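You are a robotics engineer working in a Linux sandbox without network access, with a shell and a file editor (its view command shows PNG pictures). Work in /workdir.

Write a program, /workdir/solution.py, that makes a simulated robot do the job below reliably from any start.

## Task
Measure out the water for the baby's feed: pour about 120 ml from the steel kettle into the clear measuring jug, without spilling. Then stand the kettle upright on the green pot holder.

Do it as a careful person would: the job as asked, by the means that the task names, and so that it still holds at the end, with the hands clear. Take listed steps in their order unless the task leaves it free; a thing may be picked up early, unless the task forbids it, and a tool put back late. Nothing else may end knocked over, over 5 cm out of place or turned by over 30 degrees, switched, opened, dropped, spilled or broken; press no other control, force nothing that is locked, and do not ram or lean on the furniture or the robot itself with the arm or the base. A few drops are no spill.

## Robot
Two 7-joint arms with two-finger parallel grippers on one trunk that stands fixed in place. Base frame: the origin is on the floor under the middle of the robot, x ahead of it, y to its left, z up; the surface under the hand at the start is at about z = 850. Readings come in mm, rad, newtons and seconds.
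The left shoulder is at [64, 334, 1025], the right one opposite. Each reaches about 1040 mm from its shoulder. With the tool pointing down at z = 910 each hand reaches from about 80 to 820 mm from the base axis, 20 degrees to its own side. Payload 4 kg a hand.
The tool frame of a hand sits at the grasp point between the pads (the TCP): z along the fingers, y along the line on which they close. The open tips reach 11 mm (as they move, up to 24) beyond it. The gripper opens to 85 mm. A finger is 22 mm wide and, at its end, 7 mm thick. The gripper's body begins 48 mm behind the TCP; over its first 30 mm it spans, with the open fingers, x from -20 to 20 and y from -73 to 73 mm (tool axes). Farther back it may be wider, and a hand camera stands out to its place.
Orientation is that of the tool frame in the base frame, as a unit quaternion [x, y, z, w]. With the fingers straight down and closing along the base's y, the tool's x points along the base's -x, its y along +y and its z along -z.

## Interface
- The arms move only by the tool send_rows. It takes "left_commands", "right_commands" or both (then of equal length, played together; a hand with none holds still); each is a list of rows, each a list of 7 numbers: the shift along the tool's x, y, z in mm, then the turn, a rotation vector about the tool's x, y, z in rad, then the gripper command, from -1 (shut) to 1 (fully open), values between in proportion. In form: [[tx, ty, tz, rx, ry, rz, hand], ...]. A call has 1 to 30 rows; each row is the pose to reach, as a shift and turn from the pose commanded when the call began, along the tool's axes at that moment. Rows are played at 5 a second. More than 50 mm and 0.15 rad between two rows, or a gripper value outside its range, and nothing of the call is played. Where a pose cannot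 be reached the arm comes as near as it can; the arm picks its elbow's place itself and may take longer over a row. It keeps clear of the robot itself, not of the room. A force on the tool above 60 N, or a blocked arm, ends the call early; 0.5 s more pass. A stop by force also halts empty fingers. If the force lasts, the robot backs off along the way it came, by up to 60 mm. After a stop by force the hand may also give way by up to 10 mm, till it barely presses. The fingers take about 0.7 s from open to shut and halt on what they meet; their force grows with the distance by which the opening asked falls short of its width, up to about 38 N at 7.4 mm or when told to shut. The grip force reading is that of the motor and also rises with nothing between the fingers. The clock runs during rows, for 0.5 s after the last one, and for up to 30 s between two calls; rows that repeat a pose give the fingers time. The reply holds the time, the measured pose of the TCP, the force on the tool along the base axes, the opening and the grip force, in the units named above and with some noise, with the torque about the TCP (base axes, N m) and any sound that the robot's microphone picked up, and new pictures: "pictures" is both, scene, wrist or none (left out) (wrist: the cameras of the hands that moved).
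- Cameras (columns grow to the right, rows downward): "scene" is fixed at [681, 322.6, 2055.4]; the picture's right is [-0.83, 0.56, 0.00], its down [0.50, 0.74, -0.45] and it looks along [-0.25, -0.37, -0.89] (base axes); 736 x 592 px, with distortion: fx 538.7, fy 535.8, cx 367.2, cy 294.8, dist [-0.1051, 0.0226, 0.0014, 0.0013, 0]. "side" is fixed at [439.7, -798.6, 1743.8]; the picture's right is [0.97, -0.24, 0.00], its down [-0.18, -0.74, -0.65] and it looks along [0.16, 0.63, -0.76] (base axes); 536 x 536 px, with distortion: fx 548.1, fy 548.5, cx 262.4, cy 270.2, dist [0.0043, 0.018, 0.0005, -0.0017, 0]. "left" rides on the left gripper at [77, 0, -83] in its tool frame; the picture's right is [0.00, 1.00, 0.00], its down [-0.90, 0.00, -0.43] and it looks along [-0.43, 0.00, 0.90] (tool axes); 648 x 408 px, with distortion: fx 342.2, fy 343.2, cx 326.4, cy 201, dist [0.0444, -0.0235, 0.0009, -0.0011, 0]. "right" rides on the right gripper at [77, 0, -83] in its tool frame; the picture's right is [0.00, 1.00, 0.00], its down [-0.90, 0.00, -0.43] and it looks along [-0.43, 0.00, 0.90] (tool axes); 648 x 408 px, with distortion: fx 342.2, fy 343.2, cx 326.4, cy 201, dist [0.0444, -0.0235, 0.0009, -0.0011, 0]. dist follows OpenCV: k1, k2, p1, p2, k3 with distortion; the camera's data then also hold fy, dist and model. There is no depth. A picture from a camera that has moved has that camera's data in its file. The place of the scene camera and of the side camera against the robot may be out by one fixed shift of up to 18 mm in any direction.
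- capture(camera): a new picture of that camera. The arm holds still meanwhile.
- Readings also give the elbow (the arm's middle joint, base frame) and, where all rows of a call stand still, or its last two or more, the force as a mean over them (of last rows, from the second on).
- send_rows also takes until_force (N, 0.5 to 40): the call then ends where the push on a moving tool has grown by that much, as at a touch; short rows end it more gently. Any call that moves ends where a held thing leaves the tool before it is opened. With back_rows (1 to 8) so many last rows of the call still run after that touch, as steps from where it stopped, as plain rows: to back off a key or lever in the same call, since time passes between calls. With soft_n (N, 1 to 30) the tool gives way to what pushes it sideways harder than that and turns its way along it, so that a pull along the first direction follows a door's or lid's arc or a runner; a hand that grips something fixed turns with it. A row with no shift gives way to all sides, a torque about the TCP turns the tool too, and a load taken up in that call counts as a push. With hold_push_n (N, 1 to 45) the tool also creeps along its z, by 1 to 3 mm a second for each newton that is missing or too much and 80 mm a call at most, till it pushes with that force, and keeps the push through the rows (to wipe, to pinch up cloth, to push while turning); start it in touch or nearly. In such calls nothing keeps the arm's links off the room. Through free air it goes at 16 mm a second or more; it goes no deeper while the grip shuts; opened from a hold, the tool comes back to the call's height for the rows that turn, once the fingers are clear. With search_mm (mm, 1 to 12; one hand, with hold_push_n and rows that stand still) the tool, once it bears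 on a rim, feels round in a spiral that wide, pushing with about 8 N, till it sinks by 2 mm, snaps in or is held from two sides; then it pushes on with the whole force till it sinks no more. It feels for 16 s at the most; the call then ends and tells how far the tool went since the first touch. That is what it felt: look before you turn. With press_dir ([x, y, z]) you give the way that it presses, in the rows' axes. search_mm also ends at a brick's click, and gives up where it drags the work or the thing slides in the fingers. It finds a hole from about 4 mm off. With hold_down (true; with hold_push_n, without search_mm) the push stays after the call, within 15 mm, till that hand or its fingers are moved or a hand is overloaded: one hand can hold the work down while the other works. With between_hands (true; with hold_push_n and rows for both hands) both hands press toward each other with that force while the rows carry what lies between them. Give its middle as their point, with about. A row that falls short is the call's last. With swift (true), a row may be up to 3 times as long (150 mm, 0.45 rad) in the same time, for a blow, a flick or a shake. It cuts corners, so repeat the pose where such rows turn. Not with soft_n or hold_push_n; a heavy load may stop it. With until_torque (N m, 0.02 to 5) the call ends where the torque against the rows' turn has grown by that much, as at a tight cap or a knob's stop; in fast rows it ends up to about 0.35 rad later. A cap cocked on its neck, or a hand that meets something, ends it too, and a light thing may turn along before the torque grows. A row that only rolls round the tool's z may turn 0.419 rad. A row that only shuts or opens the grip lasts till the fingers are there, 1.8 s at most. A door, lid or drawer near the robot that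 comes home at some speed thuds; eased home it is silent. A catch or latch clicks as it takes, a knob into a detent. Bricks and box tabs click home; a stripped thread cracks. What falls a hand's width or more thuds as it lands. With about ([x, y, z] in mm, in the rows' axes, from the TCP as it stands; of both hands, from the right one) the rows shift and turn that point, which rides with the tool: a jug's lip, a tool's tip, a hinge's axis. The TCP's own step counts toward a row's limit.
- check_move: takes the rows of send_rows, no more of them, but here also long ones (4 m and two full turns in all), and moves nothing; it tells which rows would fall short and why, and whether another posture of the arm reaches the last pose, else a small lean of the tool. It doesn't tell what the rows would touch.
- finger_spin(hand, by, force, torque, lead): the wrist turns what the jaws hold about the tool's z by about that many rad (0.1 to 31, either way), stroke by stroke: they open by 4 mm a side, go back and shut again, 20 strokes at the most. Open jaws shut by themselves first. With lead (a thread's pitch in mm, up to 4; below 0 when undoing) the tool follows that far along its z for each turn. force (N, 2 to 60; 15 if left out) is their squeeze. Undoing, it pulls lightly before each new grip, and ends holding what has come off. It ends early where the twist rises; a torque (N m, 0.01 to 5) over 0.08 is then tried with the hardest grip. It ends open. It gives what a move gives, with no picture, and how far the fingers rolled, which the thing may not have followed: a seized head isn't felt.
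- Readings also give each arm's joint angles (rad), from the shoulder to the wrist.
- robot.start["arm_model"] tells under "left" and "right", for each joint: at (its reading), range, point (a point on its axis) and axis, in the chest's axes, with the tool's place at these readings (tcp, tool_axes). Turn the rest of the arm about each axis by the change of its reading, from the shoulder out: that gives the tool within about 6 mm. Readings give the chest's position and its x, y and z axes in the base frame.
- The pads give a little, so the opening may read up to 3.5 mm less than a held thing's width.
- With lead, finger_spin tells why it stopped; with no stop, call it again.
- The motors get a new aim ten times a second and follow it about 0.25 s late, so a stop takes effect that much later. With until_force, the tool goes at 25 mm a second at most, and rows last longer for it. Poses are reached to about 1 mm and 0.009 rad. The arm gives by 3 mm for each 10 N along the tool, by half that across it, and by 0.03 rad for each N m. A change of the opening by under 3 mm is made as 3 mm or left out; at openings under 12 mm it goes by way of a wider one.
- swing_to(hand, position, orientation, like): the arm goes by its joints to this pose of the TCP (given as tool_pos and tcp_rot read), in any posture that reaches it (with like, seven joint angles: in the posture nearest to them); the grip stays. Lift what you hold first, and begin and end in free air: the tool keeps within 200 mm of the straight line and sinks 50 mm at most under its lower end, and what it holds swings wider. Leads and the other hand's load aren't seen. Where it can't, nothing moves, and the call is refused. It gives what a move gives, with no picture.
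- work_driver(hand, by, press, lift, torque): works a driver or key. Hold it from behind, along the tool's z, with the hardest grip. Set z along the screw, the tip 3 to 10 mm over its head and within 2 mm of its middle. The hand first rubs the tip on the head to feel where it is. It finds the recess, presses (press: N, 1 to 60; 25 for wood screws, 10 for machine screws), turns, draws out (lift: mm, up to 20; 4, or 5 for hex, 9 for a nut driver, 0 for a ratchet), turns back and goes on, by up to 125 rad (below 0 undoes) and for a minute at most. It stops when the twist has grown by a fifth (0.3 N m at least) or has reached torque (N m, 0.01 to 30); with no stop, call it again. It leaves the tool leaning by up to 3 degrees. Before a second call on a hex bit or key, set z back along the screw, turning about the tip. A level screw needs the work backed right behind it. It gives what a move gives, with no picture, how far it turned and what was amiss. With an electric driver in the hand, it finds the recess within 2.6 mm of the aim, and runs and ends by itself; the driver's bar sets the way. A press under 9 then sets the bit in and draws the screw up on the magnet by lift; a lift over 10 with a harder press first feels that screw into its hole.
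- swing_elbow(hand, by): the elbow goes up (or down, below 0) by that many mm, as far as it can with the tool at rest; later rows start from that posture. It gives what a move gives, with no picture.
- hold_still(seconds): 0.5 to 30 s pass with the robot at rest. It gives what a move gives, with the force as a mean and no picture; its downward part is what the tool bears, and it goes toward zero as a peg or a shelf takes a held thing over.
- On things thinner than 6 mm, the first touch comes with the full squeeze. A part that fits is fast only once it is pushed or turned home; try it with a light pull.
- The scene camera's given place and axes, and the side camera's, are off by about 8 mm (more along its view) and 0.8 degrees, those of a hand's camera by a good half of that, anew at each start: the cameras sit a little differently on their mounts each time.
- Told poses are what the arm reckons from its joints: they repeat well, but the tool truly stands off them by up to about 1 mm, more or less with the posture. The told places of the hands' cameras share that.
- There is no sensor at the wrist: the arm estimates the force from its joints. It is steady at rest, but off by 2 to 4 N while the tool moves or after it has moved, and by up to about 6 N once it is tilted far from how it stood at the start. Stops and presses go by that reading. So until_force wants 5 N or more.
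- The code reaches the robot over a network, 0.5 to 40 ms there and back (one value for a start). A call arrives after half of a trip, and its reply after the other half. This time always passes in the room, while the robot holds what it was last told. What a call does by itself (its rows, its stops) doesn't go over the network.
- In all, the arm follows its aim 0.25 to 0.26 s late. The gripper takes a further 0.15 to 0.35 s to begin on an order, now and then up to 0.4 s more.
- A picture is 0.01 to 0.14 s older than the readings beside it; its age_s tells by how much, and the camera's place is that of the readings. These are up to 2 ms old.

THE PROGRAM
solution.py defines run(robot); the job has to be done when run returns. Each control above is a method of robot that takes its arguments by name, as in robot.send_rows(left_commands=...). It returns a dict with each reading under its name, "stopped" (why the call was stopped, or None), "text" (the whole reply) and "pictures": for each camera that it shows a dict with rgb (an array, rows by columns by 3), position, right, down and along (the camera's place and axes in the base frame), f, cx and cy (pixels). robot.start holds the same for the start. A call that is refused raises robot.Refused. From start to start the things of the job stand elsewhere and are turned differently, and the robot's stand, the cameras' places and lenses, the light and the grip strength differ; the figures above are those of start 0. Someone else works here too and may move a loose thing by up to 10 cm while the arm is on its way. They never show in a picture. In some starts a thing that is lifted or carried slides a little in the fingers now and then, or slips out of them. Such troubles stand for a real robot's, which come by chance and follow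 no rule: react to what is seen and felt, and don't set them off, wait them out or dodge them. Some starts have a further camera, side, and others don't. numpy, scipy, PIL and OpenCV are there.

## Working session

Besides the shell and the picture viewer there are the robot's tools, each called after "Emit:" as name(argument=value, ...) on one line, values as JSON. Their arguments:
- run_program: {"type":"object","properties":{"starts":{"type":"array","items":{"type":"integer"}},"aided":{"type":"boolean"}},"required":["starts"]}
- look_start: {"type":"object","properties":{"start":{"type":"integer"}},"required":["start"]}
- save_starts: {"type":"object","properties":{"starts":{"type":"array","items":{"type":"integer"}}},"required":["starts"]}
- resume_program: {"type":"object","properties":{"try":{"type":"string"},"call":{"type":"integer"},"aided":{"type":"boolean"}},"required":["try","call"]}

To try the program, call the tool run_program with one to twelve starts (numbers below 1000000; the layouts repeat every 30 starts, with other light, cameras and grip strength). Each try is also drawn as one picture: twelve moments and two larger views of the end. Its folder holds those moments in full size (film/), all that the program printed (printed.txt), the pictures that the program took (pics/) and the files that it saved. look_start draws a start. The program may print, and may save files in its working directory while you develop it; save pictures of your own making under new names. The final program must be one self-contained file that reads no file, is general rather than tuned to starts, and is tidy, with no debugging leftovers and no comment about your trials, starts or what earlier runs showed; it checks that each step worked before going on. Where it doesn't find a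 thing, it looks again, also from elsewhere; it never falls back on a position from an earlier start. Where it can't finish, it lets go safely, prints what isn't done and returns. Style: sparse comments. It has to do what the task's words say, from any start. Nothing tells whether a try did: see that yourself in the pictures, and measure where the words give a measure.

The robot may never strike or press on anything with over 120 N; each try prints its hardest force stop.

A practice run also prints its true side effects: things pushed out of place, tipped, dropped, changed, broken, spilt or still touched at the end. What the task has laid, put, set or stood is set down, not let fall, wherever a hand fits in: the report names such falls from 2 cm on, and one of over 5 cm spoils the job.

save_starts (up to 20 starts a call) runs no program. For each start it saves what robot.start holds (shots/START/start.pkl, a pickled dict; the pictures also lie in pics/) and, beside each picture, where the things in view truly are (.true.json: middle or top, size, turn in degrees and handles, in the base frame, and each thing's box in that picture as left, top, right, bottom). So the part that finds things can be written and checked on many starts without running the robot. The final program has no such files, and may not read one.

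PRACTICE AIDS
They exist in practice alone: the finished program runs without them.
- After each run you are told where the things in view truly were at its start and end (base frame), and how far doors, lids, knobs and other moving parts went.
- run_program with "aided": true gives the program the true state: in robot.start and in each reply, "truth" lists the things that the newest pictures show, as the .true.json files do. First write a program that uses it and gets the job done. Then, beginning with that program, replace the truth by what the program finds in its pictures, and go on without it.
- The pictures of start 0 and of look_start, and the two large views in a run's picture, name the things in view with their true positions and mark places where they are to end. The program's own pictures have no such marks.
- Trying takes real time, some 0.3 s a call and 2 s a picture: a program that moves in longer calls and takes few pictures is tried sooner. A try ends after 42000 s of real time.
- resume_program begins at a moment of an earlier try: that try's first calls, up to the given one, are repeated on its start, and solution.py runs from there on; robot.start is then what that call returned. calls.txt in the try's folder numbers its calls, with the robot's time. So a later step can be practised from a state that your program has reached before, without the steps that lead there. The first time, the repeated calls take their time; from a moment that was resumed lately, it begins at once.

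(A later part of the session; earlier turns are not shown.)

```bash
cd /workdir && cat src/e_room.py src/f_plan.py
```

```text
# ---------------------------------------------------------------- free space

CELL = 5.0
GRID = plane(np.arange(-600, 1500, CELL), np.arange(-1400, 1100, CELL))
# Outlines as upright posts: offset towards the handle, radius, height.
POSTS = {"kettle": ((0, 85, 60), (0, 70, 195), (-60, 22, 195), (85, 24, 195), (116, 24, 195)),
         "jug": ((0, 61, 146), (-58, 16, 146), (72, 14, 146), (90, 14, 146)),
         "holder": ((0, 115, 14),)}


def disc(centre, radius):
    return np.linalg.norm(GRID[..., :2] - centre[:2], axis=-1) < radius


def distance_to(mask):
    return cv2.distanceTransform((~mask).astype(np.uint8), cv2.DIST_L2, 5) * CELL


def lookup(grid, points):
    cell = np.clip(np.rint((points[..., :2] - GRID[0, 0, :2]) / CELL).astype(int), 0, np.array(grid.shape) - 1)
    return grid[cell[..., 0], cell[..., 1]]


def behind_edge(border, places):
    """How far each cell lies behind the counter's front: the longest straight border between robot and things."""
    lines = []
    for normal in heading(np.arange(-90, 90, 0.5) * DEG):
        nearest = min(place @ normal for place in places)
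        votes = np.histogram(GRID[border] @ normal, nearest + np.arange(-350, -20, CELL))[0]
        votes = np.convolve(votes, [1, 1, 1], "same")
        lines.append((votes.max(), nearest - 350 + CELL * votes.argmax(), normal))
    _, offset, normal = max(lines, key=lambda line: line[0])
    return GRID @ normal - offset


class Room:
    """Where the things stand, as (x, y, yaw), and how far it is from anywhere to an obstacle."""

    def __init__(self):
        self.places, self.layers = {}, {}
        self.footing, self.off_counter = np.zeros((2, *GRID.shape[:2]))

    def put(self, name, place):
        self.places[name] = np.asarray(place, float)
        posts = [(disc(standing(place)[0] + offset * heading(place[2]), radius), top)
                 for offset, radius, top in POSTS[name]]
        self.layers[name] = [(distance_to(np.any([m for m, t in posts if t == top], 0)), top)
                             for top in {t for _, t in posts}]

    def may_stand(self, name, places):
        """Which of these places are on the counter and not taken by something else."""
        free = [np.linalg.norm((places - p)[:, :2], axis=1) > 110 for n, p in self.places.items() if n != name]
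        return np.all([lookup(self.off_counter, places) < 200, *free], 0)

    def survey(self, views):
        """Wide even patches are bare; the rest is clutter. No wall stands within the counter's hull."""
        anchors = list(self.places.values()) or [550 * X]
        around = np.any([disc(p, 200) & ~disc(p, 140) for p in anchors], 0)
        seen, bare, counter = np.zeros((3, *GRID.shape[:2]), bool)
        inside = disc(SHOULDER["left"], 600) | disc(SHOULDER["right"], 600)
        for view in views:
            pixels = view.project(GRID)
            colour = np.log(cv2.medianBlur(view.sample(view.rgb, pixels), 5) + np.float32(12))
            even = cv2.morphologyEx(colour, cv2.MORPH_GRADIENT, np.ones((3, 3))).max(2) < 0.16
            patches, count = ndimage.label(ndimage.binary_opening(even & view.covers(pixels), iterations=2))
            counter |= patches == 1 + np.bincount(patches[around], minlength=count + 2)[1:].argmax()
            bare |= counter | (patches > 0) & (np.bincount(patches.ravel())[patches] > 2500)
            seen |= view.covers(pixels)
            for name, place in self.places.items():
                for (offset, radius, top), share in product(POSTS[name], (0, 0.5, 1)):
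                    point = standing(place, top * share)[0] + offset * heading(place[2])
                    stretch = (view.eye[2] - COUNTER) / (view.eye[2] - point[2])
                    bare |= disc(view.eye + (point - view.eye) * stretch, radius * stretch + 25)
                    inside |= disc(point, radius + 15)
        self.off_counter = distance_to(counter)
        cells = np.argwhere(inside | counter)[:, ::-1]
        hull = cv2.fillConvexPoly(np.zeros(inside.shape, np.uint8), cv2.convexHull(cells.astype(np.int32)), 1)
        amid, behind = distance_to(self.off_counter > 160) > 175, GRID[..., 0] < 220
        robot = behind & (np.abs(GRID[..., 1]) < 470)
        clutter = ndimage.binary_opening(~bare & ~robot & (amid | ~seen | behind), iterations=3)
        taken = np.any([disc(p, 70) for p in anchors], 0)
        top = ndimage.binary_fill_holes(distance_to(distance_to(counter | taken) > 60) > 60)
        self.footing = np.minimum(distance_to(~top), behind_edge(~even & (self.off_counter < 20), anchors))
        remote = ~np.any([disc(p, 450) for p in [*anchors, 200 * X]], 0)
        self.layers["room"] = [(distance_to((hull == 0) | disc(-20 * X, 140)), 2000),
                               (distance_to(clutter), 100), (distance_to(clutter & remote), 200)]

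    def clearance(self, centres, radii, ignore=()):
        """The smallest gap between these balls (..., m, 3) and the room."""
        height = centres[..., 2] - COUNTER
        gap = height + 500 * ("counter" in ignore)
        for name, layers in self.layers.items():
            for distance, top in layers if name not in ignore else ():
                gap = np.minimum(gap, np.hypot(lookup(distance, centres), np.maximum(height - top, 0)))
        return (gap - radii).min(-1)


# ---------------------------------------------------------------- planning

LIP = np.array([-78, 0, 178.0])
KETTLE_CENTRE = np.array([10, 0, 70.0])
KETTLE_WEIGHT = 12.0
GRIP_POINT = np.array([126, 0, 105.0])
KETTLE_BALLS = np.array([[(r - 14) * np.cos(a), (r - 14) * np.sin(a), z, 14] for a in np.arange(12) * 30 * DEG
                         for r, z in ((82, 14), (77, 50), (70, 90), (63, 130), (57, 178))]
                        + [[-68, 0, 170, 10], [100, 0, 172, 22], [122, 0, 130, 18], [110, 0, 40, 18]])
WEDGED, FLAT = 22 * DEG, 5 * DEG
CARRY_HEIGHT = 180.0
HOLDER_HEIGHT = 12.0
MAX_TILT = 90 * DEG
YAWS = np.arange(24) * 15 * DEG
PITCHES = np.array([12, 22, 32]) * DEG
HAND_CHANGE, HOPELESS = 3, 50

Leg = namedtuple("Leg", "cost choice trail")
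Hold = namedtuple("Hold", "hand side pitch roll slip", defaults=(WEDGED, (np.zeros(3), np.eye(3))))

# What a hand's camera has to show and should also show, as circles (radius, height), and from where.
Sight = namedtuple("Sight", "needed wanted distances elevations")
CLOSE_UP = {"kettle": Sight([(90, 10), (80, 185)], [], (470, 560), (65, 55, 75, 45)),
            "jug": Sight([(60, 0), (80, 145)], [], (430, 520), (60, 50, 70, 40)),
            "holder": Sight([(130, 10)], [], (400, 500), (65, 55, 45))}
POURING = Sight([(58, 0), (60, 145)], [(45, 250), (25, 305)], (330, 380, 440), (36, 30, 42, 48))
LANDING = Sight([(110, 10)], [(50, 230)], (520, 600), (50, 42, 58, 34))


def handle_grip(hold):
    """The tool in the kettle's frame: one finger through the handle, the jaws rolled so that they wedge on it."""
    along = np.array([0, hold.side * np.cos(hold.pitch), -np.sin(hold.pitch)])
    square = np.column_stack([np.cross(hold.side * X, along), hold.side * X, along])
    return compose(hold.slip, (GRIP_POINT, rot_y(FLAT) @ square @ rot_z(hold.side * (hold.roll - FLAT))))


def pinch_grip(lean):
    """The jaws across the handle, from above or behind: enough to slide the kettle, not to lift it."""
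    along, across = np.array([np.sin(lean), 0, -np.cos(lean)]), -np.sign(lean) * Y
    point = np.array([85, 0, 176.0] if lean > -50 * DEG else [122, 0, 120.0])
    return point, np.column_stack([np.cross(across, along), across, along])


def pour_pose(jug, yaw, extra, tilt):
    """The kettle with its lip over the jug, as low as its belly allows."""
    top = CARRY_HEIGHT + LIP[2]
    back = np.interp(tilt / DEG, (0, 25, 60), (50, 28, 20))
    height = np.interp(tilt / DEG, (12, 25, 35, 45, 55, 70), (top, 290, 240, 210, 190, 178))
    frame = rot_z(yaw) @ rot_y(-tilt)
    return standing(jug, min(height + extra, top))[0] + back * heading(yaw) - frame @ LIP, frame


def backed(pose, distance):
    return shifted(pose, -distance * pose[1][..., 2])


def approach(kettle, grip):
    """The tool's way to this grip; the first pose has the kettle in the middle of the camera's view."""
    camera = CAMERA_MOUNT[0] + 265 * CAMERA_MOUNT[1][:, 2]
    steps = (np.array([35, 0, 160]) - grip[1] @ camera, grip[1]), backed(grip, 75), grip
    return [compose(kettle, step) for step in steps]


def penalty(value, good, bad):
    lack = np.maximum((good - value) / (good - bad), 0)
    return np.where(lack > 1, HOPELESS + lack, lack ** 2)


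def strain(hand, trail, grip):
    """The cost of the load on the shoulder, which gives way at about 34 N m."""
    load = (placed(inverse(grip), KETTLE_CENTRE[None])[0], KETTLE_WEIGHT) if grip else ()
    return 2 * penalty(-shoulder_torque(hand, trail, *load).max(-1), -28, -32.5)


def cheapest(options, count=None):
    return sorted((o for o in options if o.cost < HOPELESS), key=lambda o: o.cost)[:count]


class Sweep:
    """The space that an arm and its load take up at these joint angles (t, 7)."""

    def __init__(self, hand, trail, grip=None):
        balls, self.loaded = [arm_balls(hand, trail)], grip is not None
        if self.loaded:
            kettle = compose(forward(hand, trail)[0], inverse(grip))
            balls.append(placed(kettle, KETTLE_BALLS[::2, :3] * [0.5, 0.5, 0.7] + 25 * Z))
        self.tree = cKDTree(np.concatenate(balls, 1).reshape(-1, 3))

    def gap(self, centres, radii):
        return (self.tree.query(centres, distance_upper_bound=200)[0] - 55 - radii).min(-1)


class Lookouts:
    """The postures from which a hand's camera has this sight of a thing, at its first distance and elevation if it can."""

    def __init__(self, room, hand, name, sight):
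        foot = standing(room.places[name])[0]
        circles = np.concatenate([r * heading(YAWS[::3]) + h * Z + foot for r, h in sight.needed + sight.wanted])
        needed = 8 * len(sight.needed)
        distance, elevation, azimuth, roll, rise = np.array(list(product(
            sight.distances, np.array(sight.elevations) * DEG, YAWS, YAWS[::3], (0.5, 0.25) if sight.wanted else (0.5,)))).T
        eyes = foot + distance[:, None] * (rot_z(azimuth) @ rot_y(-elevation))[..., 0]
        rays = circles - eyes[:, None]
        dips = -np.arcsin(unit(rays)[..., 2])
        axes = rot_z(azimuth) @ rot_y(-np.pi / 2 - dips.max(1) + rise * np.ptp(dips, axis=1)) @ rot_z(roll + np.pi / 2)
        x, y, z = np.moveaxis(rays @ axes, -1, 0)
        hidden = (np.abs(x) > 0.88 * z) | (np.abs(y) > 0.55 * z) | (y > 0.12 * z) & (np.abs(x) > 0.33 * z)
        tools = compose((eyes, axes), inverse(CAMERA_MOUNT))
        lines = eyes[:, None] + np.linspace(0.1, 0.75, 8)[:, None] * (foot - eyes)[:, None]
        cost = (3 * penalty(room.clearance(lines, 0, (name, "counter")), 50, -10) + penalty(-tools[1][:, 2, 2], 0.3, 0.1)
                + 4 * np.abs(elevation - elevation[0]) + (distance - distance[0]) / 150
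                + 8 * hidden[:, :needed].mean(1) + hidden[:, needed:].sum(1) / 6)
        q = postures(hand, tools, (0, 25))
        cost = cost[:, None] + penalty(slack(q), 0.4, 0.1)
        index, q, cost = np.nonzero(cost < 8)[0], q[cost < 8], cost[cost < 8]
        balls = arm_balls(hand, q)
        cost += 3 * penalty(room.clearance(balls, ARM_RADII), 80, 30) + strain(hand, q[:, None], None) / 2
        ranked = np.argsort(cost)
        best = np.concatenate([ranked[azimuth[index[ranked]] == yaw][:20] for yaw in YAWS])
        best = best[cost[best] < HOPELESS]
        self.cost, self.joints, self.azimuth = cost[best], q[best], azimuth[index[best]]
        self.balls, self.lines = balls[best], lines[index[best]]

    def beside(self, other, front=None):
        """Those that keep clear of the other arm, as legs; front is the best side to look from."""
        cost = self.cost + 3 * penalty(other.gap(self.balls, ARM_RADII), 70, 25) + 3 * penalty(other.gap(self.lines, 0), 30, -20)
        if front is not None:
            cost = cost + penalty(np.cos(self.azimuth - front), 0.9, -0.6) * 3
        return cheapest(Leg(c, None, joints[None]) for c, joints in zip(cost, self.joints))


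def plan_rows(room, hand, options, grip=None, ignore=("kettle",), spare=60):
    """Legs for options (cost, choice, poses): the postures in which the arm can follow these poses by rows."""
    options = [o for o in options if o[0] < HOPELESS]
    paths = [path_through([poses[0], *poses], 40, 0.15) for _, _, poses in options]
    if not paths:
        return []
    seeds = postures(hand, tuple(np.array([path[i][0] for path in paths]) for i in (0, 1)))
    index, which = np.nonzero(slack(seeds) > 0.05)
    if not len(index):
        return []
    trail, miss = predict(hand, seeds[index, which], [paths[i] for i in index])
    balls = arm_balls(hand, trail)
    stride = np.abs(np.diff(trail, axis=1)).max((1, 2))
    cost = (2 * penalty(room.clearance(balls, ARM_RADII, ignore).min(1), spare, -5)
            + 2 * penalty(slack(trail).min(1), 0.4, 0.04) + penalty(-miss, -2, -8) + penalty(-stride, -0.15, -0.4)
            + penalty(np.abs(trail[..., 5]).min(1), 0.7, 0) + penalty(balls[..., -5, 2].min(1), 1250, 900)
            + strain(hand, trail, grip))
    return cheapest(Leg(c + options[i][0], options[i][1], t) for c, i, t in zip(cost, index, trail))


def plan_swing(room, hand, start, legs, grip=None, detours=0, other=None):
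    """The best (cost, leg, joints on the way) from the joints start to the beginning of one of the legs.

    With a grip, the kettle in the hand stays upright at carrying height.
    """
    if not legs:
        return HOPELESS, None, None
    legs = legs * (detours + 1)
    goals = np.array([leg.trail[0] for leg in legs])
    bows = np.random.default_rng(len(legs)).normal(0, 0.45, goals.shape)
    bows[:len(legs) // (detours + 1)] = 0
    t = np.linspace(0, 1, 25)[:, None]
    trail = start + t * (goals - start)[:, None] + np.sin(np.pi * t) * bows[:, None]
    for _ in range(10 if grip else 0):
        foot, frame = compose(forward(hand, trail)[0], inverse(grip))
        error = np.concatenate([(COUNTER + CARRY_HEIGHT - foot) * Z, np.cross(frame[..., 2], Z)], -1)
        trail[:, 1:-1] += least_change(hand, trail, error, slice(2, 5))[:, 1:-1]
    tool, balls = forward(hand, trail)[0], arm_balls(hand, trail)
    ignore = ("kettle",) if grip or other and other.loaded else ()
    gap = np.minimum(room.clearance(balls, ARM_RADII, ignore), other.gap(balls, ARM_RADII) if other else np.inf)
    strides = np.abs(np.diff(trail, axis=1)).max(2)
    cost = 0.2 * strides.sum(1) + penalty(slack(trail[:, 2:]).min(1), 0.1, 0.02) + np.array([g.cost for g in legs])
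    if grip:
        kettle = compose(tool, inverse(grip))
        balls, radii = placed(kettle, KETTLE_BALLS[:, :3]), KETTLE_BALLS[:, 3]
        gap = np.minimum(gap, room.clearance(balls, radii, ignore) + 25)
        gap = np.minimum(gap, other.gap(balls, radii) if other else np.inf)
        cost += penalty(-strides.max(1), -0.2, -0.45) + penalty(kettle[1][:, 1:-1, 2, 2].min(1), 0.9995, 0.998)
    else:
        cost += penalty(-tool[1][:, 2:, 2, 2].max(1), 0.1, -0.1)
    least = np.minimum(np.minimum(gap[:, 0], gap[:, -1]) - 3, 25)
    cost += 10 * (np.maximum(1 - gap / 80, 0) ** 2).mean(1) + HOPELESS * (gap.min(1) < least)
    cost += strain(hand, trail[:, 2:], grip) / 2
    return cost.min(), legs[cost.argmin()], trail[cost.argmin()]


def kettle_gap(room, poses, ignore):
    balls = placed(path_through(poses, 40, 0.15), KETTLE_BALLS[:, :3])
    return room.clearance(balls, KETTLE_BALLS[:, 3], ignore).min()


def pour_options(room):
    """For each way that the kettle may face: (cost, (yaw, extra height), the kettle's poses as it tips)."""
    options = []
    for yaw in YAWS:
        heights = []
        for extra in (0, 25, 50, 75):
            poses = [pour_pose(room.places["jug"], yaw, extra, tilt) for tilt in np.linspace(0, MAX_TILT, 10)]
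            heights.append((2 * penalty(kettle_gap(room, poses, ("kettle",)), 24, 10) + extra / 80, (yaw, extra), poses))
        options.append(min(heights, key=lambda o: o[0]))
    return options


def pour_legs(room, hold, options, lookouts):
    """Legs that tip the kettle over the jug and leave the other hand a view of it."""
    grips = [handle_grip(hold._replace(roll=roll))
             for roll in np.interp(np.linspace(0, MAX_TILT, 10) / DEG, (35, 55), (hold.roll, FLAT))]
    legs = []
    for leg in plan_rows(room, hold.hand, [(cost, choice, [compose(p, g) for p, g in zip(poses, grips)])
                                           for cost, choice, poses in options], grips[0])[:30]:
        watch = lookouts.beside(Sweep(hold.hand, leg.trail[::3], grips[0]), leg.choice[0] + np.pi)
        legs.append(leg._replace(cost=leg.cost + (watch[0].cost / 2 if watch else HOPELESS)))
    return cheapest(legs)


def take_legs(room, hold, places):
    """Legs that take hold of the kettle at one of these places and lift it."""
    grip = handle_grip(hold)
    return plan_rows(room, hold.hand, [
        (3 * hold.pitch, place, [*approach(standing(place), grip), compose(standing(place, CARRY_HEIGHT), grip)])
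        for place in places], grip, spare=40)


def landing_legs(room, hold, spots, height):
    """Legs that set the kettle down at one of the spots (cost, place) and take the hand away."""
    grip, options = handle_grip(hold), []
    for cost, place in spots:
        above, down = standing(place, CARRY_HEIGHT), standing(place, height)
        gap = kettle_gap(room, [above, down], ("kettle", "holder", "counter"))
        options.append((cost + penalty(gap, 20, -15), place, [compose(above, grip), *approach(down, grip)[::-1]]))
    return plan_rows(room, hold.hand, options, grip, spare=40)


def holder_legs(room, hold):
    spots = [(0, (*room.places["holder"][:2], yaw)) for yaw in YAWS]
    return landing_legs(room, hold, spots, HOLDER_HEIGHT)


def errands(room, pouring):
    """Each hold that can go on with the job, with the cost of that, its pouring legs and its landing legs."""
    options = pour_options(room) if pouring else None
    for hand in SHOULDER:
        lookouts = Lookouts(room, OTHER[hand], "jug", POURING) if pouring else None
        for hold in (Hold(hand, side, pitch) for side, pitch in product((1, -1), PITCHES)):
            landings = holder_legs(room, hold)[:40]
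            pours = pour_legs(room, hold, options, lookouts) if pouring else []
            cost = landings[0].cost if landings else HOPELESS
            if pouring:
                cost = min(cost, HAND_CHANGE) + (pours[0].cost if pours else HOPELESS)
            if cost < HOPELESS:
                yield hold, cost, pours, landings


def plan_grasp(room, pouring):
    """Legs that take the kettle where it stands, with the hold as their choice and what follows counted in."""
    legs = []
    for hold, _, pours, landings in errands(room, pouring):
        grip = handle_grip(hold)
        for take in take_legs(room, hold, [room.places["kettle"]])[:5]:
            cost, leg, _ = plan_swing(room, hold.hand, take.trail[-1], pours or landings, grip)
            if pours and leg:
                cost += min(plan_swing(room, hold.hand, leg.trail[0], landings, grip)[0], HAND_CHANGE + 1)
            legs.append(Leg(take.cost + cost, hold, take.trail))
    return cheapest(legs)


def free_for_kettle(room, places):
    """The cost of standing the kettle at each of these places (n, 3)."""
    gap = room.clearance(placed(standing(places), KETTLE_BALLS[:, :3]), KETTLE_BALLS[:, 3], ("kettle", "counter"))
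    return penalty(gap, 50, 12) + penalty(lookup(room.footing, places), 140, 85)


def ease(room, hold, places):
    """A quick estimate of the cost of holding the kettle at each of these places."""
    grip = handle_grip(hold)
    q = postures(hold.hand, compose(standing(places), grip), (-30, 30))
    gap = room.clearance(arm_balls(hold.hand, q), ARM_RADII, ("kettle",))
    return (2 * penalty(slack(q), 0.5, 0.1) + 2 * penalty(gap, 40, 0) + strain(hold.hand, q[:, :, None], grip)).min(1)


def handy_spots(room, places, costs, pouring):
    """Those places, as (cost, place), from which some hand can take the kettle and go on with the job."""
    costs = costs + free_for_kettle(room, places)
    places, costs, best = places[costs < HOPELESS], costs[costs < HOPELESS], {}
    for hold, later, _, _ in errands(room, pouring):
        if hold.pitch == PITCHES[1] and len(places):
            estimate = costs + ease(room, hold, places)
            known = {tuple(places[i]): costs[i] for i in np.argsort(estimate)[:120] if estimate[i] < HOPELESS}
            for leg in take_legs(room, hold, known):
                best[leg.choice] = min(best.get(leg.choice, HOPELESS), known[leg.choice] + leg.cost + later)
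    return sorted((cost, place) for place, cost in best.items())


def staging_legs(room, hold, pouring):
    """Legs that stand the kettle on the bare counter, where it can be taken up again for what is left to do."""
    points = GRID[::6, ::6][room.footing[::6, ::6] > 85]
    points = points[np.all([np.linalg.norm(points - s, axis=1) < 920 for s in SHOULDER.values()], 0)]
    places = np.array([(x, y, yaw) for x, y, _ in points for yaw in YAWS]).reshape(-1, 3)
    places = places[free_for_kettle(room, places) < HOPELESS]
    return landing_legs(room, hold, handy_spots(room, places, ease(room, hold, places), pouring)[:100], 0)


def slide(start, goal):
    """The kettle's poses as it slides and turns from one place to another."""
    change = np.subtract(goal, start)
    return [standing(start + t * change) for t in np.linspace(0, 1, 2 + int(abs(change[2]) / 0.3))]


def plan_tow(room, pouring):
    """Legs that slide the kettle to where it can be lifted, with (hand, grip, place) as their choice."""
    start = room.places["kettle"]
    shifts = [distance * heading(bearing(-start) + aside * DEG) for distance, aside in
              [(0, 0), *product((70, 140, 210), (-70, -35, 0, 35, 70))]]
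    places = np.array([start + shift + turn * DEG * Z for shift in shifts for turn in range(-120, 121, 20)])
    gap = min(kettle_gap(room, slide(start, start), ("kettle", "counter")), 20)
    costs = [penalty(kettle_gap(room, slide(start, place), ("kettle", "counter")) - gap, 0, -8)
             + np.linalg.norm((place - start) / [250, 250, 3]) for place in places]
    spots = [(cost, place, slide(start, place)) for cost, place in handy_spots(room, places, np.array(costs), pouring)]
    legs = []
    for hand, lean in product(SHOULDER, np.array([45, 25, -10, -35, -65]) * DEG):
        grip = pinch_grip(lean)
        legs += plan_rows(room, hand, [
            (cost, (hand, grip, place), [*approach(poses[0], grip), *[compose(pose, grip) for pose in poses[1:]],
                                         *approach(poses[-1], grip)[1::-1]])
            for cost, place, poses in spots[:80]], spare=40)
    return cheapest(legs)
```

```bash
cd /workdir && cat src/g_body.py src/h_job.py dev/aid.py
```

```text
# ---------------------------------------------------------------- driving the robot

OPEN, SHUT = 85.0, 0.0


class Body:
    """The robot, with its latest readings and what each hand was last told."""

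    def __init__(self, robot):
        self.robot, self.readings = robot, dict(robot.start)
        self.aim = {hand: self.tool(hand) for hand in SHOULDER}
        self.opening = dict.fromkeys(SHOULDER, OPEN)
        self.mount = {hand: calibrate(robot.start["pictures"][hand], self.tool(hand)) for hand in SHOULDER}
        self.mount.update(scene=np.zeros(3), side=np.zeros(3))

    def tool(self, hand):
        return (np.array(self.readings[hand + "_tool_pos"], float),
                Rotation.from_quat(self.readings[hand + "_tcp_rot"]).as_matrix())

    def joints(self, hand):
        return np.array(self.readings[hand + "_joint angles"], float)

    def gap(self, hand):
        return self.readings[hand + "_finger_gap"]

    def view(self, camera):
        return View(self.robot.capture(camera=camera)["pictures"][camera], self.mount[camera])

    def wait(self, seconds):
        self.readings.update(self.robot.hold_still(seconds=seconds))

    def finish(self, hand, reply, goal):
        """Takes in a reply; returns why the hand did not get to its goal, or None."""
        self.readings.update(reply)
        fault = reply["stopped"] or next((key for key in reply if "out of reach" in key), None)
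        self.aim[hand] = self.tool(hand) if fault else goal
        return fault

    def rows(self, hand, points, frames, **options):
        for i in range(0, len(points), 30):
            shift, frame = compose(inverse(self.aim[hand]), (points[i:i + 30], frames[i:i + 30]))
            grip = np.full(len(shift), self.opening[hand] / 42.5 - 1)
            rows = np.column_stack([shift, Rotation.from_matrix(frame).as_rotvec(), grip]).tolist()
            reply = self.robot.send_rows(**{hand + "_commands": rows}, **options)
            fault = self.finish(hand, reply, (points[i:i + 30][-1], frames[i:i + 30][-1]))
            if fault:
                return fault

    def try_move(self, hand, *poses, step=25, turn=0.07, **options):
        return self.rows(hand, *path_through([self.aim[hand], *poses], step, turn), **options)

    def move(self, hand, *poses, **options):
        fault = self.try_move(hand, *poses, **options)
        if fault:
            raise Trouble(f"the {hand} hand's move ended early ({fault})")

    def grip(self, hand, opening, rows=4):
        self.opening[hand] = opening
        self.try_move(hand, *[self.aim[hand]] * rows)

    def swing(self, hand, trail, stride):
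        """Follows the joint angles of a trail, in hops short enough to keep close to it."""
        done = 0
        while done < len(trail) - 1:
            far = np.abs(trail[done + 2:] - trail[done]).max(1) > stride
            done += 1 + np.r_[far, True].argmax()
            point, frame = forward(hand, trail[done])[0]
            try:
                reply = self.robot.swing_to(hand=hand, position=point.tolist(), like=trail[done].tolist(),
                                            orientation=Rotation.from_matrix(frame).as_quat().tolist())
            except self.robot.Refused as refusal:
                return str(refusal)
            fault = self.finish(hand, reply, (point, frame))
            if fault or np.abs(self.joints(hand) - trail[done]).max() > 0.5 + 2 * (abs(trail[done, 5]) < 0.2):
                return fault or "the arm took another posture"


# ---------------------------------------------------------------- the job

REST = {hand: np.array([0.85 * np.sign(SHOULDER[hand][1]), -0.2, 0, 1.7, 0, 1.1, 0]) * JOINT_SIGN[hand]
        for hand in SHOULDER}
THREADING = 58.0


def roll_at(gap):
    """How far the jaws are rolled against the handle, which shows in their opening."""
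    return np.interp(gap, (21.2, 21.6, 27.4, 40), (5, 8, 22, 42)) * DEG


class Job:
    def __init__(self, robot):
        self.body, self.room = Body(robot), Room()
        self.hold, self.poured = None, False

    def carries(self, hand):
        return self.hold is not None and self.hold.hand == hand

    def grip(self):
        return handle_grip(self.hold, roll_at(self.body.gap(self.hold.hand)))

    def mind(self, hand, trail=()):
        """Makes this arm, its load and the way that it will go an obstacle for the other."""
        joints = np.array([self.body.joints(hand), *trail])
        balls = [arm_balls(hand, joints)]
        if self.carries(hand):
            kettle = compose(forward(hand, joints)[0], inverse(self.grip()))
            balls.append(placed(kettle, KETTLE_BALLS[:, :3] * [0.5, 0.5, 0.7] + 25 * Z))
        self.room.other_arm = cKDTree(np.concatenate(balls, 1).reshape(-1, 3))

    def route(self, hand, legs, detours=4):
        grip = self.grip() if self.carries(hand) else None
        return plan_swing(self.room, hand, self.body.joints(hand), legs, grip, detours, ("kettle",) if self.hold else ())

    def travel(self, hand, legs):
        """Swings the arm to the beginning of the best of these legs, and returns that leg."""
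        fault = "no free way"
        for detours in (4, 12, 30):
            self.mind(OTHER[hand])
            cost, leg, trail = self.route(hand, legs, detours)
            self.room.other_arm = None
            if cost < HOPELESS:
                fault = self.body.swing(hand, trail, 0.45 if self.carries(hand) else 0.9)
                if not fault:
                    return leg
            say('travel',hand,cost,fault)
        raise Trouble(f"the {hand} arm cannot get there ({fault})")

    def rest(self, hand):
        if np.abs(self.body.joints(hand) - REST[hand]).max() > 0.2:
            self.travel(hand, [Leg(0, None, REST[hand][None])])

    def look(self, hands, name, height, distance, elevations, busy=(), **options):
        """Takes a hand's camera to where it sees the thing; busy is the way that the other arm will go."""
        target, best = standing(self.room.places[name], height)[0], []
        for hand in hands:
            if len(busy):
                self.mind(OTHER[hand], busy)
            legs = view_legs(self.room, hand, self.body.joints(hand), target, name, distance, elevations, **options)
            self.room.other_arm = None
            if legs and (not best or legs[0].cost < best[1][0].cost):
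                best = hand, legs
        if not best:
            raise Trouble(f"no hand can get a view of the {name}")
        hand, legs = best
        if not len(busy):
            self.rest(OTHER[hand])
        self.travel(hand, legs)
        return hand

    def locate(self, name, camera):
        view = self.body.view(camera)
        self.room.put(name, AID(self, name))
        return view

    def survey(self):
        view = self.body.view("scene")
        for name in POSTS:
            self.room.put(name, AID(self, name))
        self.room.survey(view)

    def reach(self, hand, grip, opening):
        """From above, takes the open jaws to this grip; False if the kettle is no longer there."""
        body, room = self.body, self.room
        planned = room.places["kettle"]
        self.locate("kettle", hand); tag('hover')
        if np.linalg.norm((room.places["kettle"] - planned)[:2]) > 25:
            return False
        body.opening[hand] = opening
        _, before, at = approach(standing(room.places["kettle"]), grip)
        body.move(hand, before)
        self.locate("kettle", hand); tag('pre')
        body.move(hand, at, step=10, until_force=15)
        body.grip(hand, SHUT, 7); state(self,hand,'shut')
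        return True

    def let_go(self, hand, grip, opening):
        body = self.body
        body.grip(hand, opening)
        self.hold = None
        kettle = compose(body.aim[hand], inverse(grip))
        self.room.put("kettle", (*kettle[0][:2], bearing(kettle[1][:, 0])))
        body.move(hand, *approach(kettle, grip)[1::-1], step=15)
        body.grip(hand, OPEN, 1)
        self.locate("kettle", hand); tag('left')

    def tow_kettle(self):
        body, room = self.body, self.room
        legs = plan_tow(room, not self.poured)
        if not legs:
            raise Trouble("no hand can take the kettle where it stands")
        hand = legs[0].choice[0]
        self.rest(OTHER[hand])
        _, grip, place = self.travel(hand, [leg for leg in legs if leg.choice[0] == hand][:12]).choice
        say('tow',hand,np.arcsin(grip[1][0,2])/DEG,room.places['kettle'],np.array(place))
        if self.reach(hand, grip, OPEN):
            start = room.places["kettle"]
            goal = np.r_[place[:2], start[2] + wrap(place[2] - start[2])]
            body.move(hand, *[compose(pose, grip) for pose in slide(start, goal)[1:]], step=10, turn=0.06)
            self.let_go(hand, grip, OPEN); say(room.places['kettle'])

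    def take_kettle(self):
        body, room = self.body, self.room
        legs = plan_grasp(room, not self.poured)
        if not legs:
            return self.tow_kettle()
        hand = legs[0].choice.hand
        self.rest(OTHER[hand])
        hold = self.travel(hand, [leg for leg in legs if leg.choice.hand == hand][:12]).choice
        say('take',hold)
        if self.reach(hand, handle_grip(hold), THREADING):
            self.hold = hold
            body.move(hand, shifted(body.aim[hand], 25 * Z), step=4)
            body.wait(1); state(self,hand,'lift25')
            body.move(hand, compose(standing(room.places["kettle"], CARRY_HEIGHT), self.grip()), step=15)
            body.wait(.6); body.view(hand); tag('lifted'); state(self,hand,'lifted')

    def line_up(self):
        """Brings the kettle to the jug, with the other hand's camera on it; returns that hand and the way to pour."""
        body, room, hand = self.body, self.room, self.hold.hand
        for _ in range(4):
            planned = room.places["jug"]
            cost, leg, way = self.route(hand, pour_legs(room, self.hold, pour_options(room))[:40])
            yaw, extra = leg.choice
            say('pour',cost,yaw/DEG,extra)
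            eye = self.look([OTHER[hand]], "jug", 50, 290, (34, 28, 42), [*way, *leg.trail],
                            azimuth_cost=lambda a: penalty(np.abs(wrap(a - yaw)), 2, 1))
            self.locate("jug", eye); tag('watch')
            self.travel(hand, [leg])
            body.wait(1.5)
            empty = self.locate("jug", eye); tag('empty'); state(self,hand,'ready')
            if np.linalg.norm((room.places["jug"] - planned)[:2]) < 20:
                return eye, leg.choice, empty

    def tip(self, way, tilt, turn):
        """Turns the kettle about its lip, and makes up for what it turns in the jaws meanwhile."""
        body, hand = self.body, self.hold.hand
        for _ in range(4):
            grip = self.grip()
            frame = body.aim[hand][1] @ grip[1].T
            now = np.arctan2(frame[2, 0], frame[2, 2])
            tilts = np.linspace(now, tilt, 2 + int(abs(tilt - now) / 0.1))[1:]
            body.move(hand, *[compose(pour_pose(self.room.places["jug"], *way, t), grip) for t in tilts], step=12, turn=turn)
            if np.abs(self.grip()[1] - grip[1]).max() < 1.5 * DEG:
                return

    def pour(self):
        body, hand = self.body, self.hold.hand
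        eye, way, empty = self.line_up()
        gauge = Gauge(empty, self.room.places["jug"])
        self.tip(way, 0, 0.03)
        self.tip(way, 25 * DEG, 0.04)
        grain = gauge.speckle(body.view(eye)); tag('dry'); state(self,hand,'dry %.3f'%grain)
        for tilt in np.arange(31, 90, 3) * DEG:
            self.tip(way, tilt, 0.02)
            view = body.view(eye); tag('seek')
            if gauge.speckle(view) > 1.7 * grain:
                break
        state(self,hand,'onset %.1f %.3f'%(tilt/DEG,gauge.speckle(view)))
        slope, last = 30 / DEG, None
        for _ in range(12):
            self.tip(way, tilt, 0.03)
            body.wait(2.5)
            self.tip(way, tilt - 7 * DEG, 0.05)
            body.wait(1.5)
            ml = gauge.read(body.view(eye)); tag('sip'); state(self,hand,'sip %.1f ml %.0f'%(tilt/DEG,ml))
            if ml > TARGET_ML - 6 or tilt >= MAX_TILT:
                break
            if last and last[1] > 15 and tilt - last[0] > 1 * DEG:
                slope = max((ml - last[1]) / (tilt - last[0]), 15 / DEG)
            last = tilt, ml
            tilt += min(0.8 * (TARGET_ML - 4 - ml) / slope, 3 * DEG)
        for tilt in np.arange(tilt - 20 * DEG, 0, -15 * DEG):
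            self.tip(way, tilt, 0.05)
        self.tip(way, 0, 0.04)
        ml = gauge.read(body.view(eye)); tag('poured'); state(self,hand,'poured ml %.0f'%ml)
        body.view(hand); tag('own_poured')
        self.poured = True

    def set_down(self):
        body, room, hand = self.body, self.room, self.hold.hand
        self.rest(OTHER[hand])
        for _ in range(3):
            planned = room.places["holder"]
            cost, leg, way = self.route(hand, holder_legs(room, self.hold)[:40], 8)
            on_holder = cost < HOPELESS
            if not on_holder:
                cost, leg, way = self.route(hand, staging_legs(room, self.hold, not self.poured)[:40], 8)
            say('set down',on_holder,cost,np.array(leg.choice))
            height = HOLDER_HEIGHT if on_holder else 0
            eye = "scene"
            if on_holder:
                try:
                    eye = self.look([OTHER[hand]], "holder", 40, 480, (30, 22, 40), [*way, leg.trail[0]])
                except Trouble as e: say(e)
            self.travel(hand, [leg])
            self.locate("holder", eye); tag('above'); state(self,hand,'above')
            if not on_holder or np.linalg.norm((room.places["holder"] - planned)[:2]) < 10:
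                break
        if on_holder: body.view('scene'); tag('above')
        body.move(hand, compose(standing(leg.choice, height + 30), self.grip()), step=15)
        body.wait(.6); state(self,hand,'low')
        say(body.try_move(hand, shifted(body.aim[hand], -50 * Z), step=2, until_force=7))
        body.wait(.6); body.view(eye); tag('touch'); state(self,hand,'touch')
        self.let_go(hand, self.grip(), THREADING); say(room.places['kettle'],np.array(leg.choice))
        if on_holder: body.view(eye); tag('end')
        return on_holder

    def work(self):
        self.survey()
        for hand in sorted(SHOULDER, key=lambda h: -abs(self.body.tool(h)[0][1])):
            self.rest(hand)
        self.survey(); tag('scene')
        for name, height, distance, elevations in (("holder", 12, 400, (65, 55, 45)), ("jug", 70, 380, (55, 45, 65)),
                                                   ("kettle", 150, 360, (60, 50, 70, 40))):
            self.locate(name, self.look(SHOULDER, name, height, distance, elevations)); tag(name)
        for _ in range(6):
            self.take_kettle()
            if self.hold and not self.poured:
                self.pour()
            if self.hold and self.set_down():
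                return


import pickle, traceback, time
np.set_printoptions(precision=2, suppress=True, linewidth=170)
LOG=[]; TRUTH={}; CLOCK=[0]
def say(*a): print('%.1f'%CLOCK[0],*a)
def tag(t): LOG[-1][0]=t
class Spy:
    def __init__(s,r):
        s.r=r; s.start=r.start; s.Refused=r.Refused; s.note('start',r.start)
    def note(s,n,r):
        CLOCK[0]=r.get('clock',CLOCK[0])
        for t in r.get('truth',[]):
            o=TRUTH.get(t['name'])
            if o and 'foot_top_z' in t and o['foot_top_z'][0]<864 and t['foot_top_z'][0]<864 and np.hypot(*np.subtract(t['centre'],o['centre'])[:2])>8: say('MOVED',t['name'],o['centre'],o['yaw'],t['centre'],t['yaw'],n)
            TRUTH[t['name']]=t
        LOG.append(['',n,r,dict(TRUTH)]); return r
    def __getattr__(s,n): return lambda **k: s.note(n,getattr(s.r,n)(**k))
def AID(job,name):
    n,d={'kettle':('electric kettle',27.5),'jug':('measuring jug',14.5),'holder':('pot holder',0)}[name]
    t=TRUTH[n]; a=t['yaw']*DEG; return np.r_[np.array(t['centre'][:2])-d*heading(a)[:2],a]
from scipy.optimize import least_squares
def true_pose(T):
    k=T['electric kettle']; A=[(27.5,0,96.5),(123.2,0,105)]; B=[k['centre'],k['handles'][0]]
    for n,p in(('kettle switch',(106.5,.3,188.3)),('kettle lid',(.2,.3,185.3))):
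        if n in T: A.append(p); B.append(T[n]['centre'])
    A,B=np.array(A,float),np.array(B,float)
    def f(x):
        R=Rotation.from_euler('ZYX',x[3:]).as_matrix()
        return np.r_[(x[:3]+A@R.T-B).ravel(),(np.arccos(R[2,2])/DEG-k['tilt'])*.7,wrap(x[3]-k['yaw']*DEG)/DEG*.7*np.cos(x[4]),x[5]*2]
    x=least_squares(f,np.r_[B[0],k['yaw']*DEG,-k['tilt']*DEG,0.01]).x
    return x[:3],Rotation.from_euler('ZYX',x[3:]).as_matrix()
def state(job,h,what):
    r=job.body.readings; T={t['name']:t for t in LOG[-1][2].get('truth',[])}; k=T.get('electric kettle'); m=''
    if k and job.hold:
        e=compose(job.body.tool(h),inverse(job.grip())); t=true_pose(T); d=compose(inverse(e),t)
        m='est %.1f true %.1f rot %s slide %s lip %s %d'%(np.arctan2(e[1][2,0],e[1][2,2])/DEG,np.arctan2(t[1][2,0],t[1][2,2])/DEG,(Rotation.from_matrix(d[1]).as_rotvec()/DEG).round(),(placed(d,GRIP_POINT[None])[0]-GRIP_POINT).round(),((placed(t,LIP[None])-placed(e,LIP[None]))[0]@rot_z(bearing(e[1][:,1])-np.pi/2)).round(),('kettle lid' in T)+('kettle switch' in T))
    elif k: m=str((k['tilt'],k['yaw'],k['centre']))
    say(what,'gap',r[h+'_finger_gap'],r[h+'_grip_force'],'Fz',r.get(h+'_mean force',r[h+'_wrist_force'])[2],m)
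def run(robot):
    try: Job(Spy(robot)).work()
    except Exception: traceback.print_exc(file=__import__('sys').stdout)
    say('calls',len(LOG))
    for x in LOG:
        for p in x[2].get('pictures',{}).values():
            if not isinstance(p['rgb'],bytes): p['rgb']=cv2.imencode('.png',np.asarray(p['rgb']))[1].tobytes()
    pickle.dump(LOG,open('log.pkl','wb'))
```

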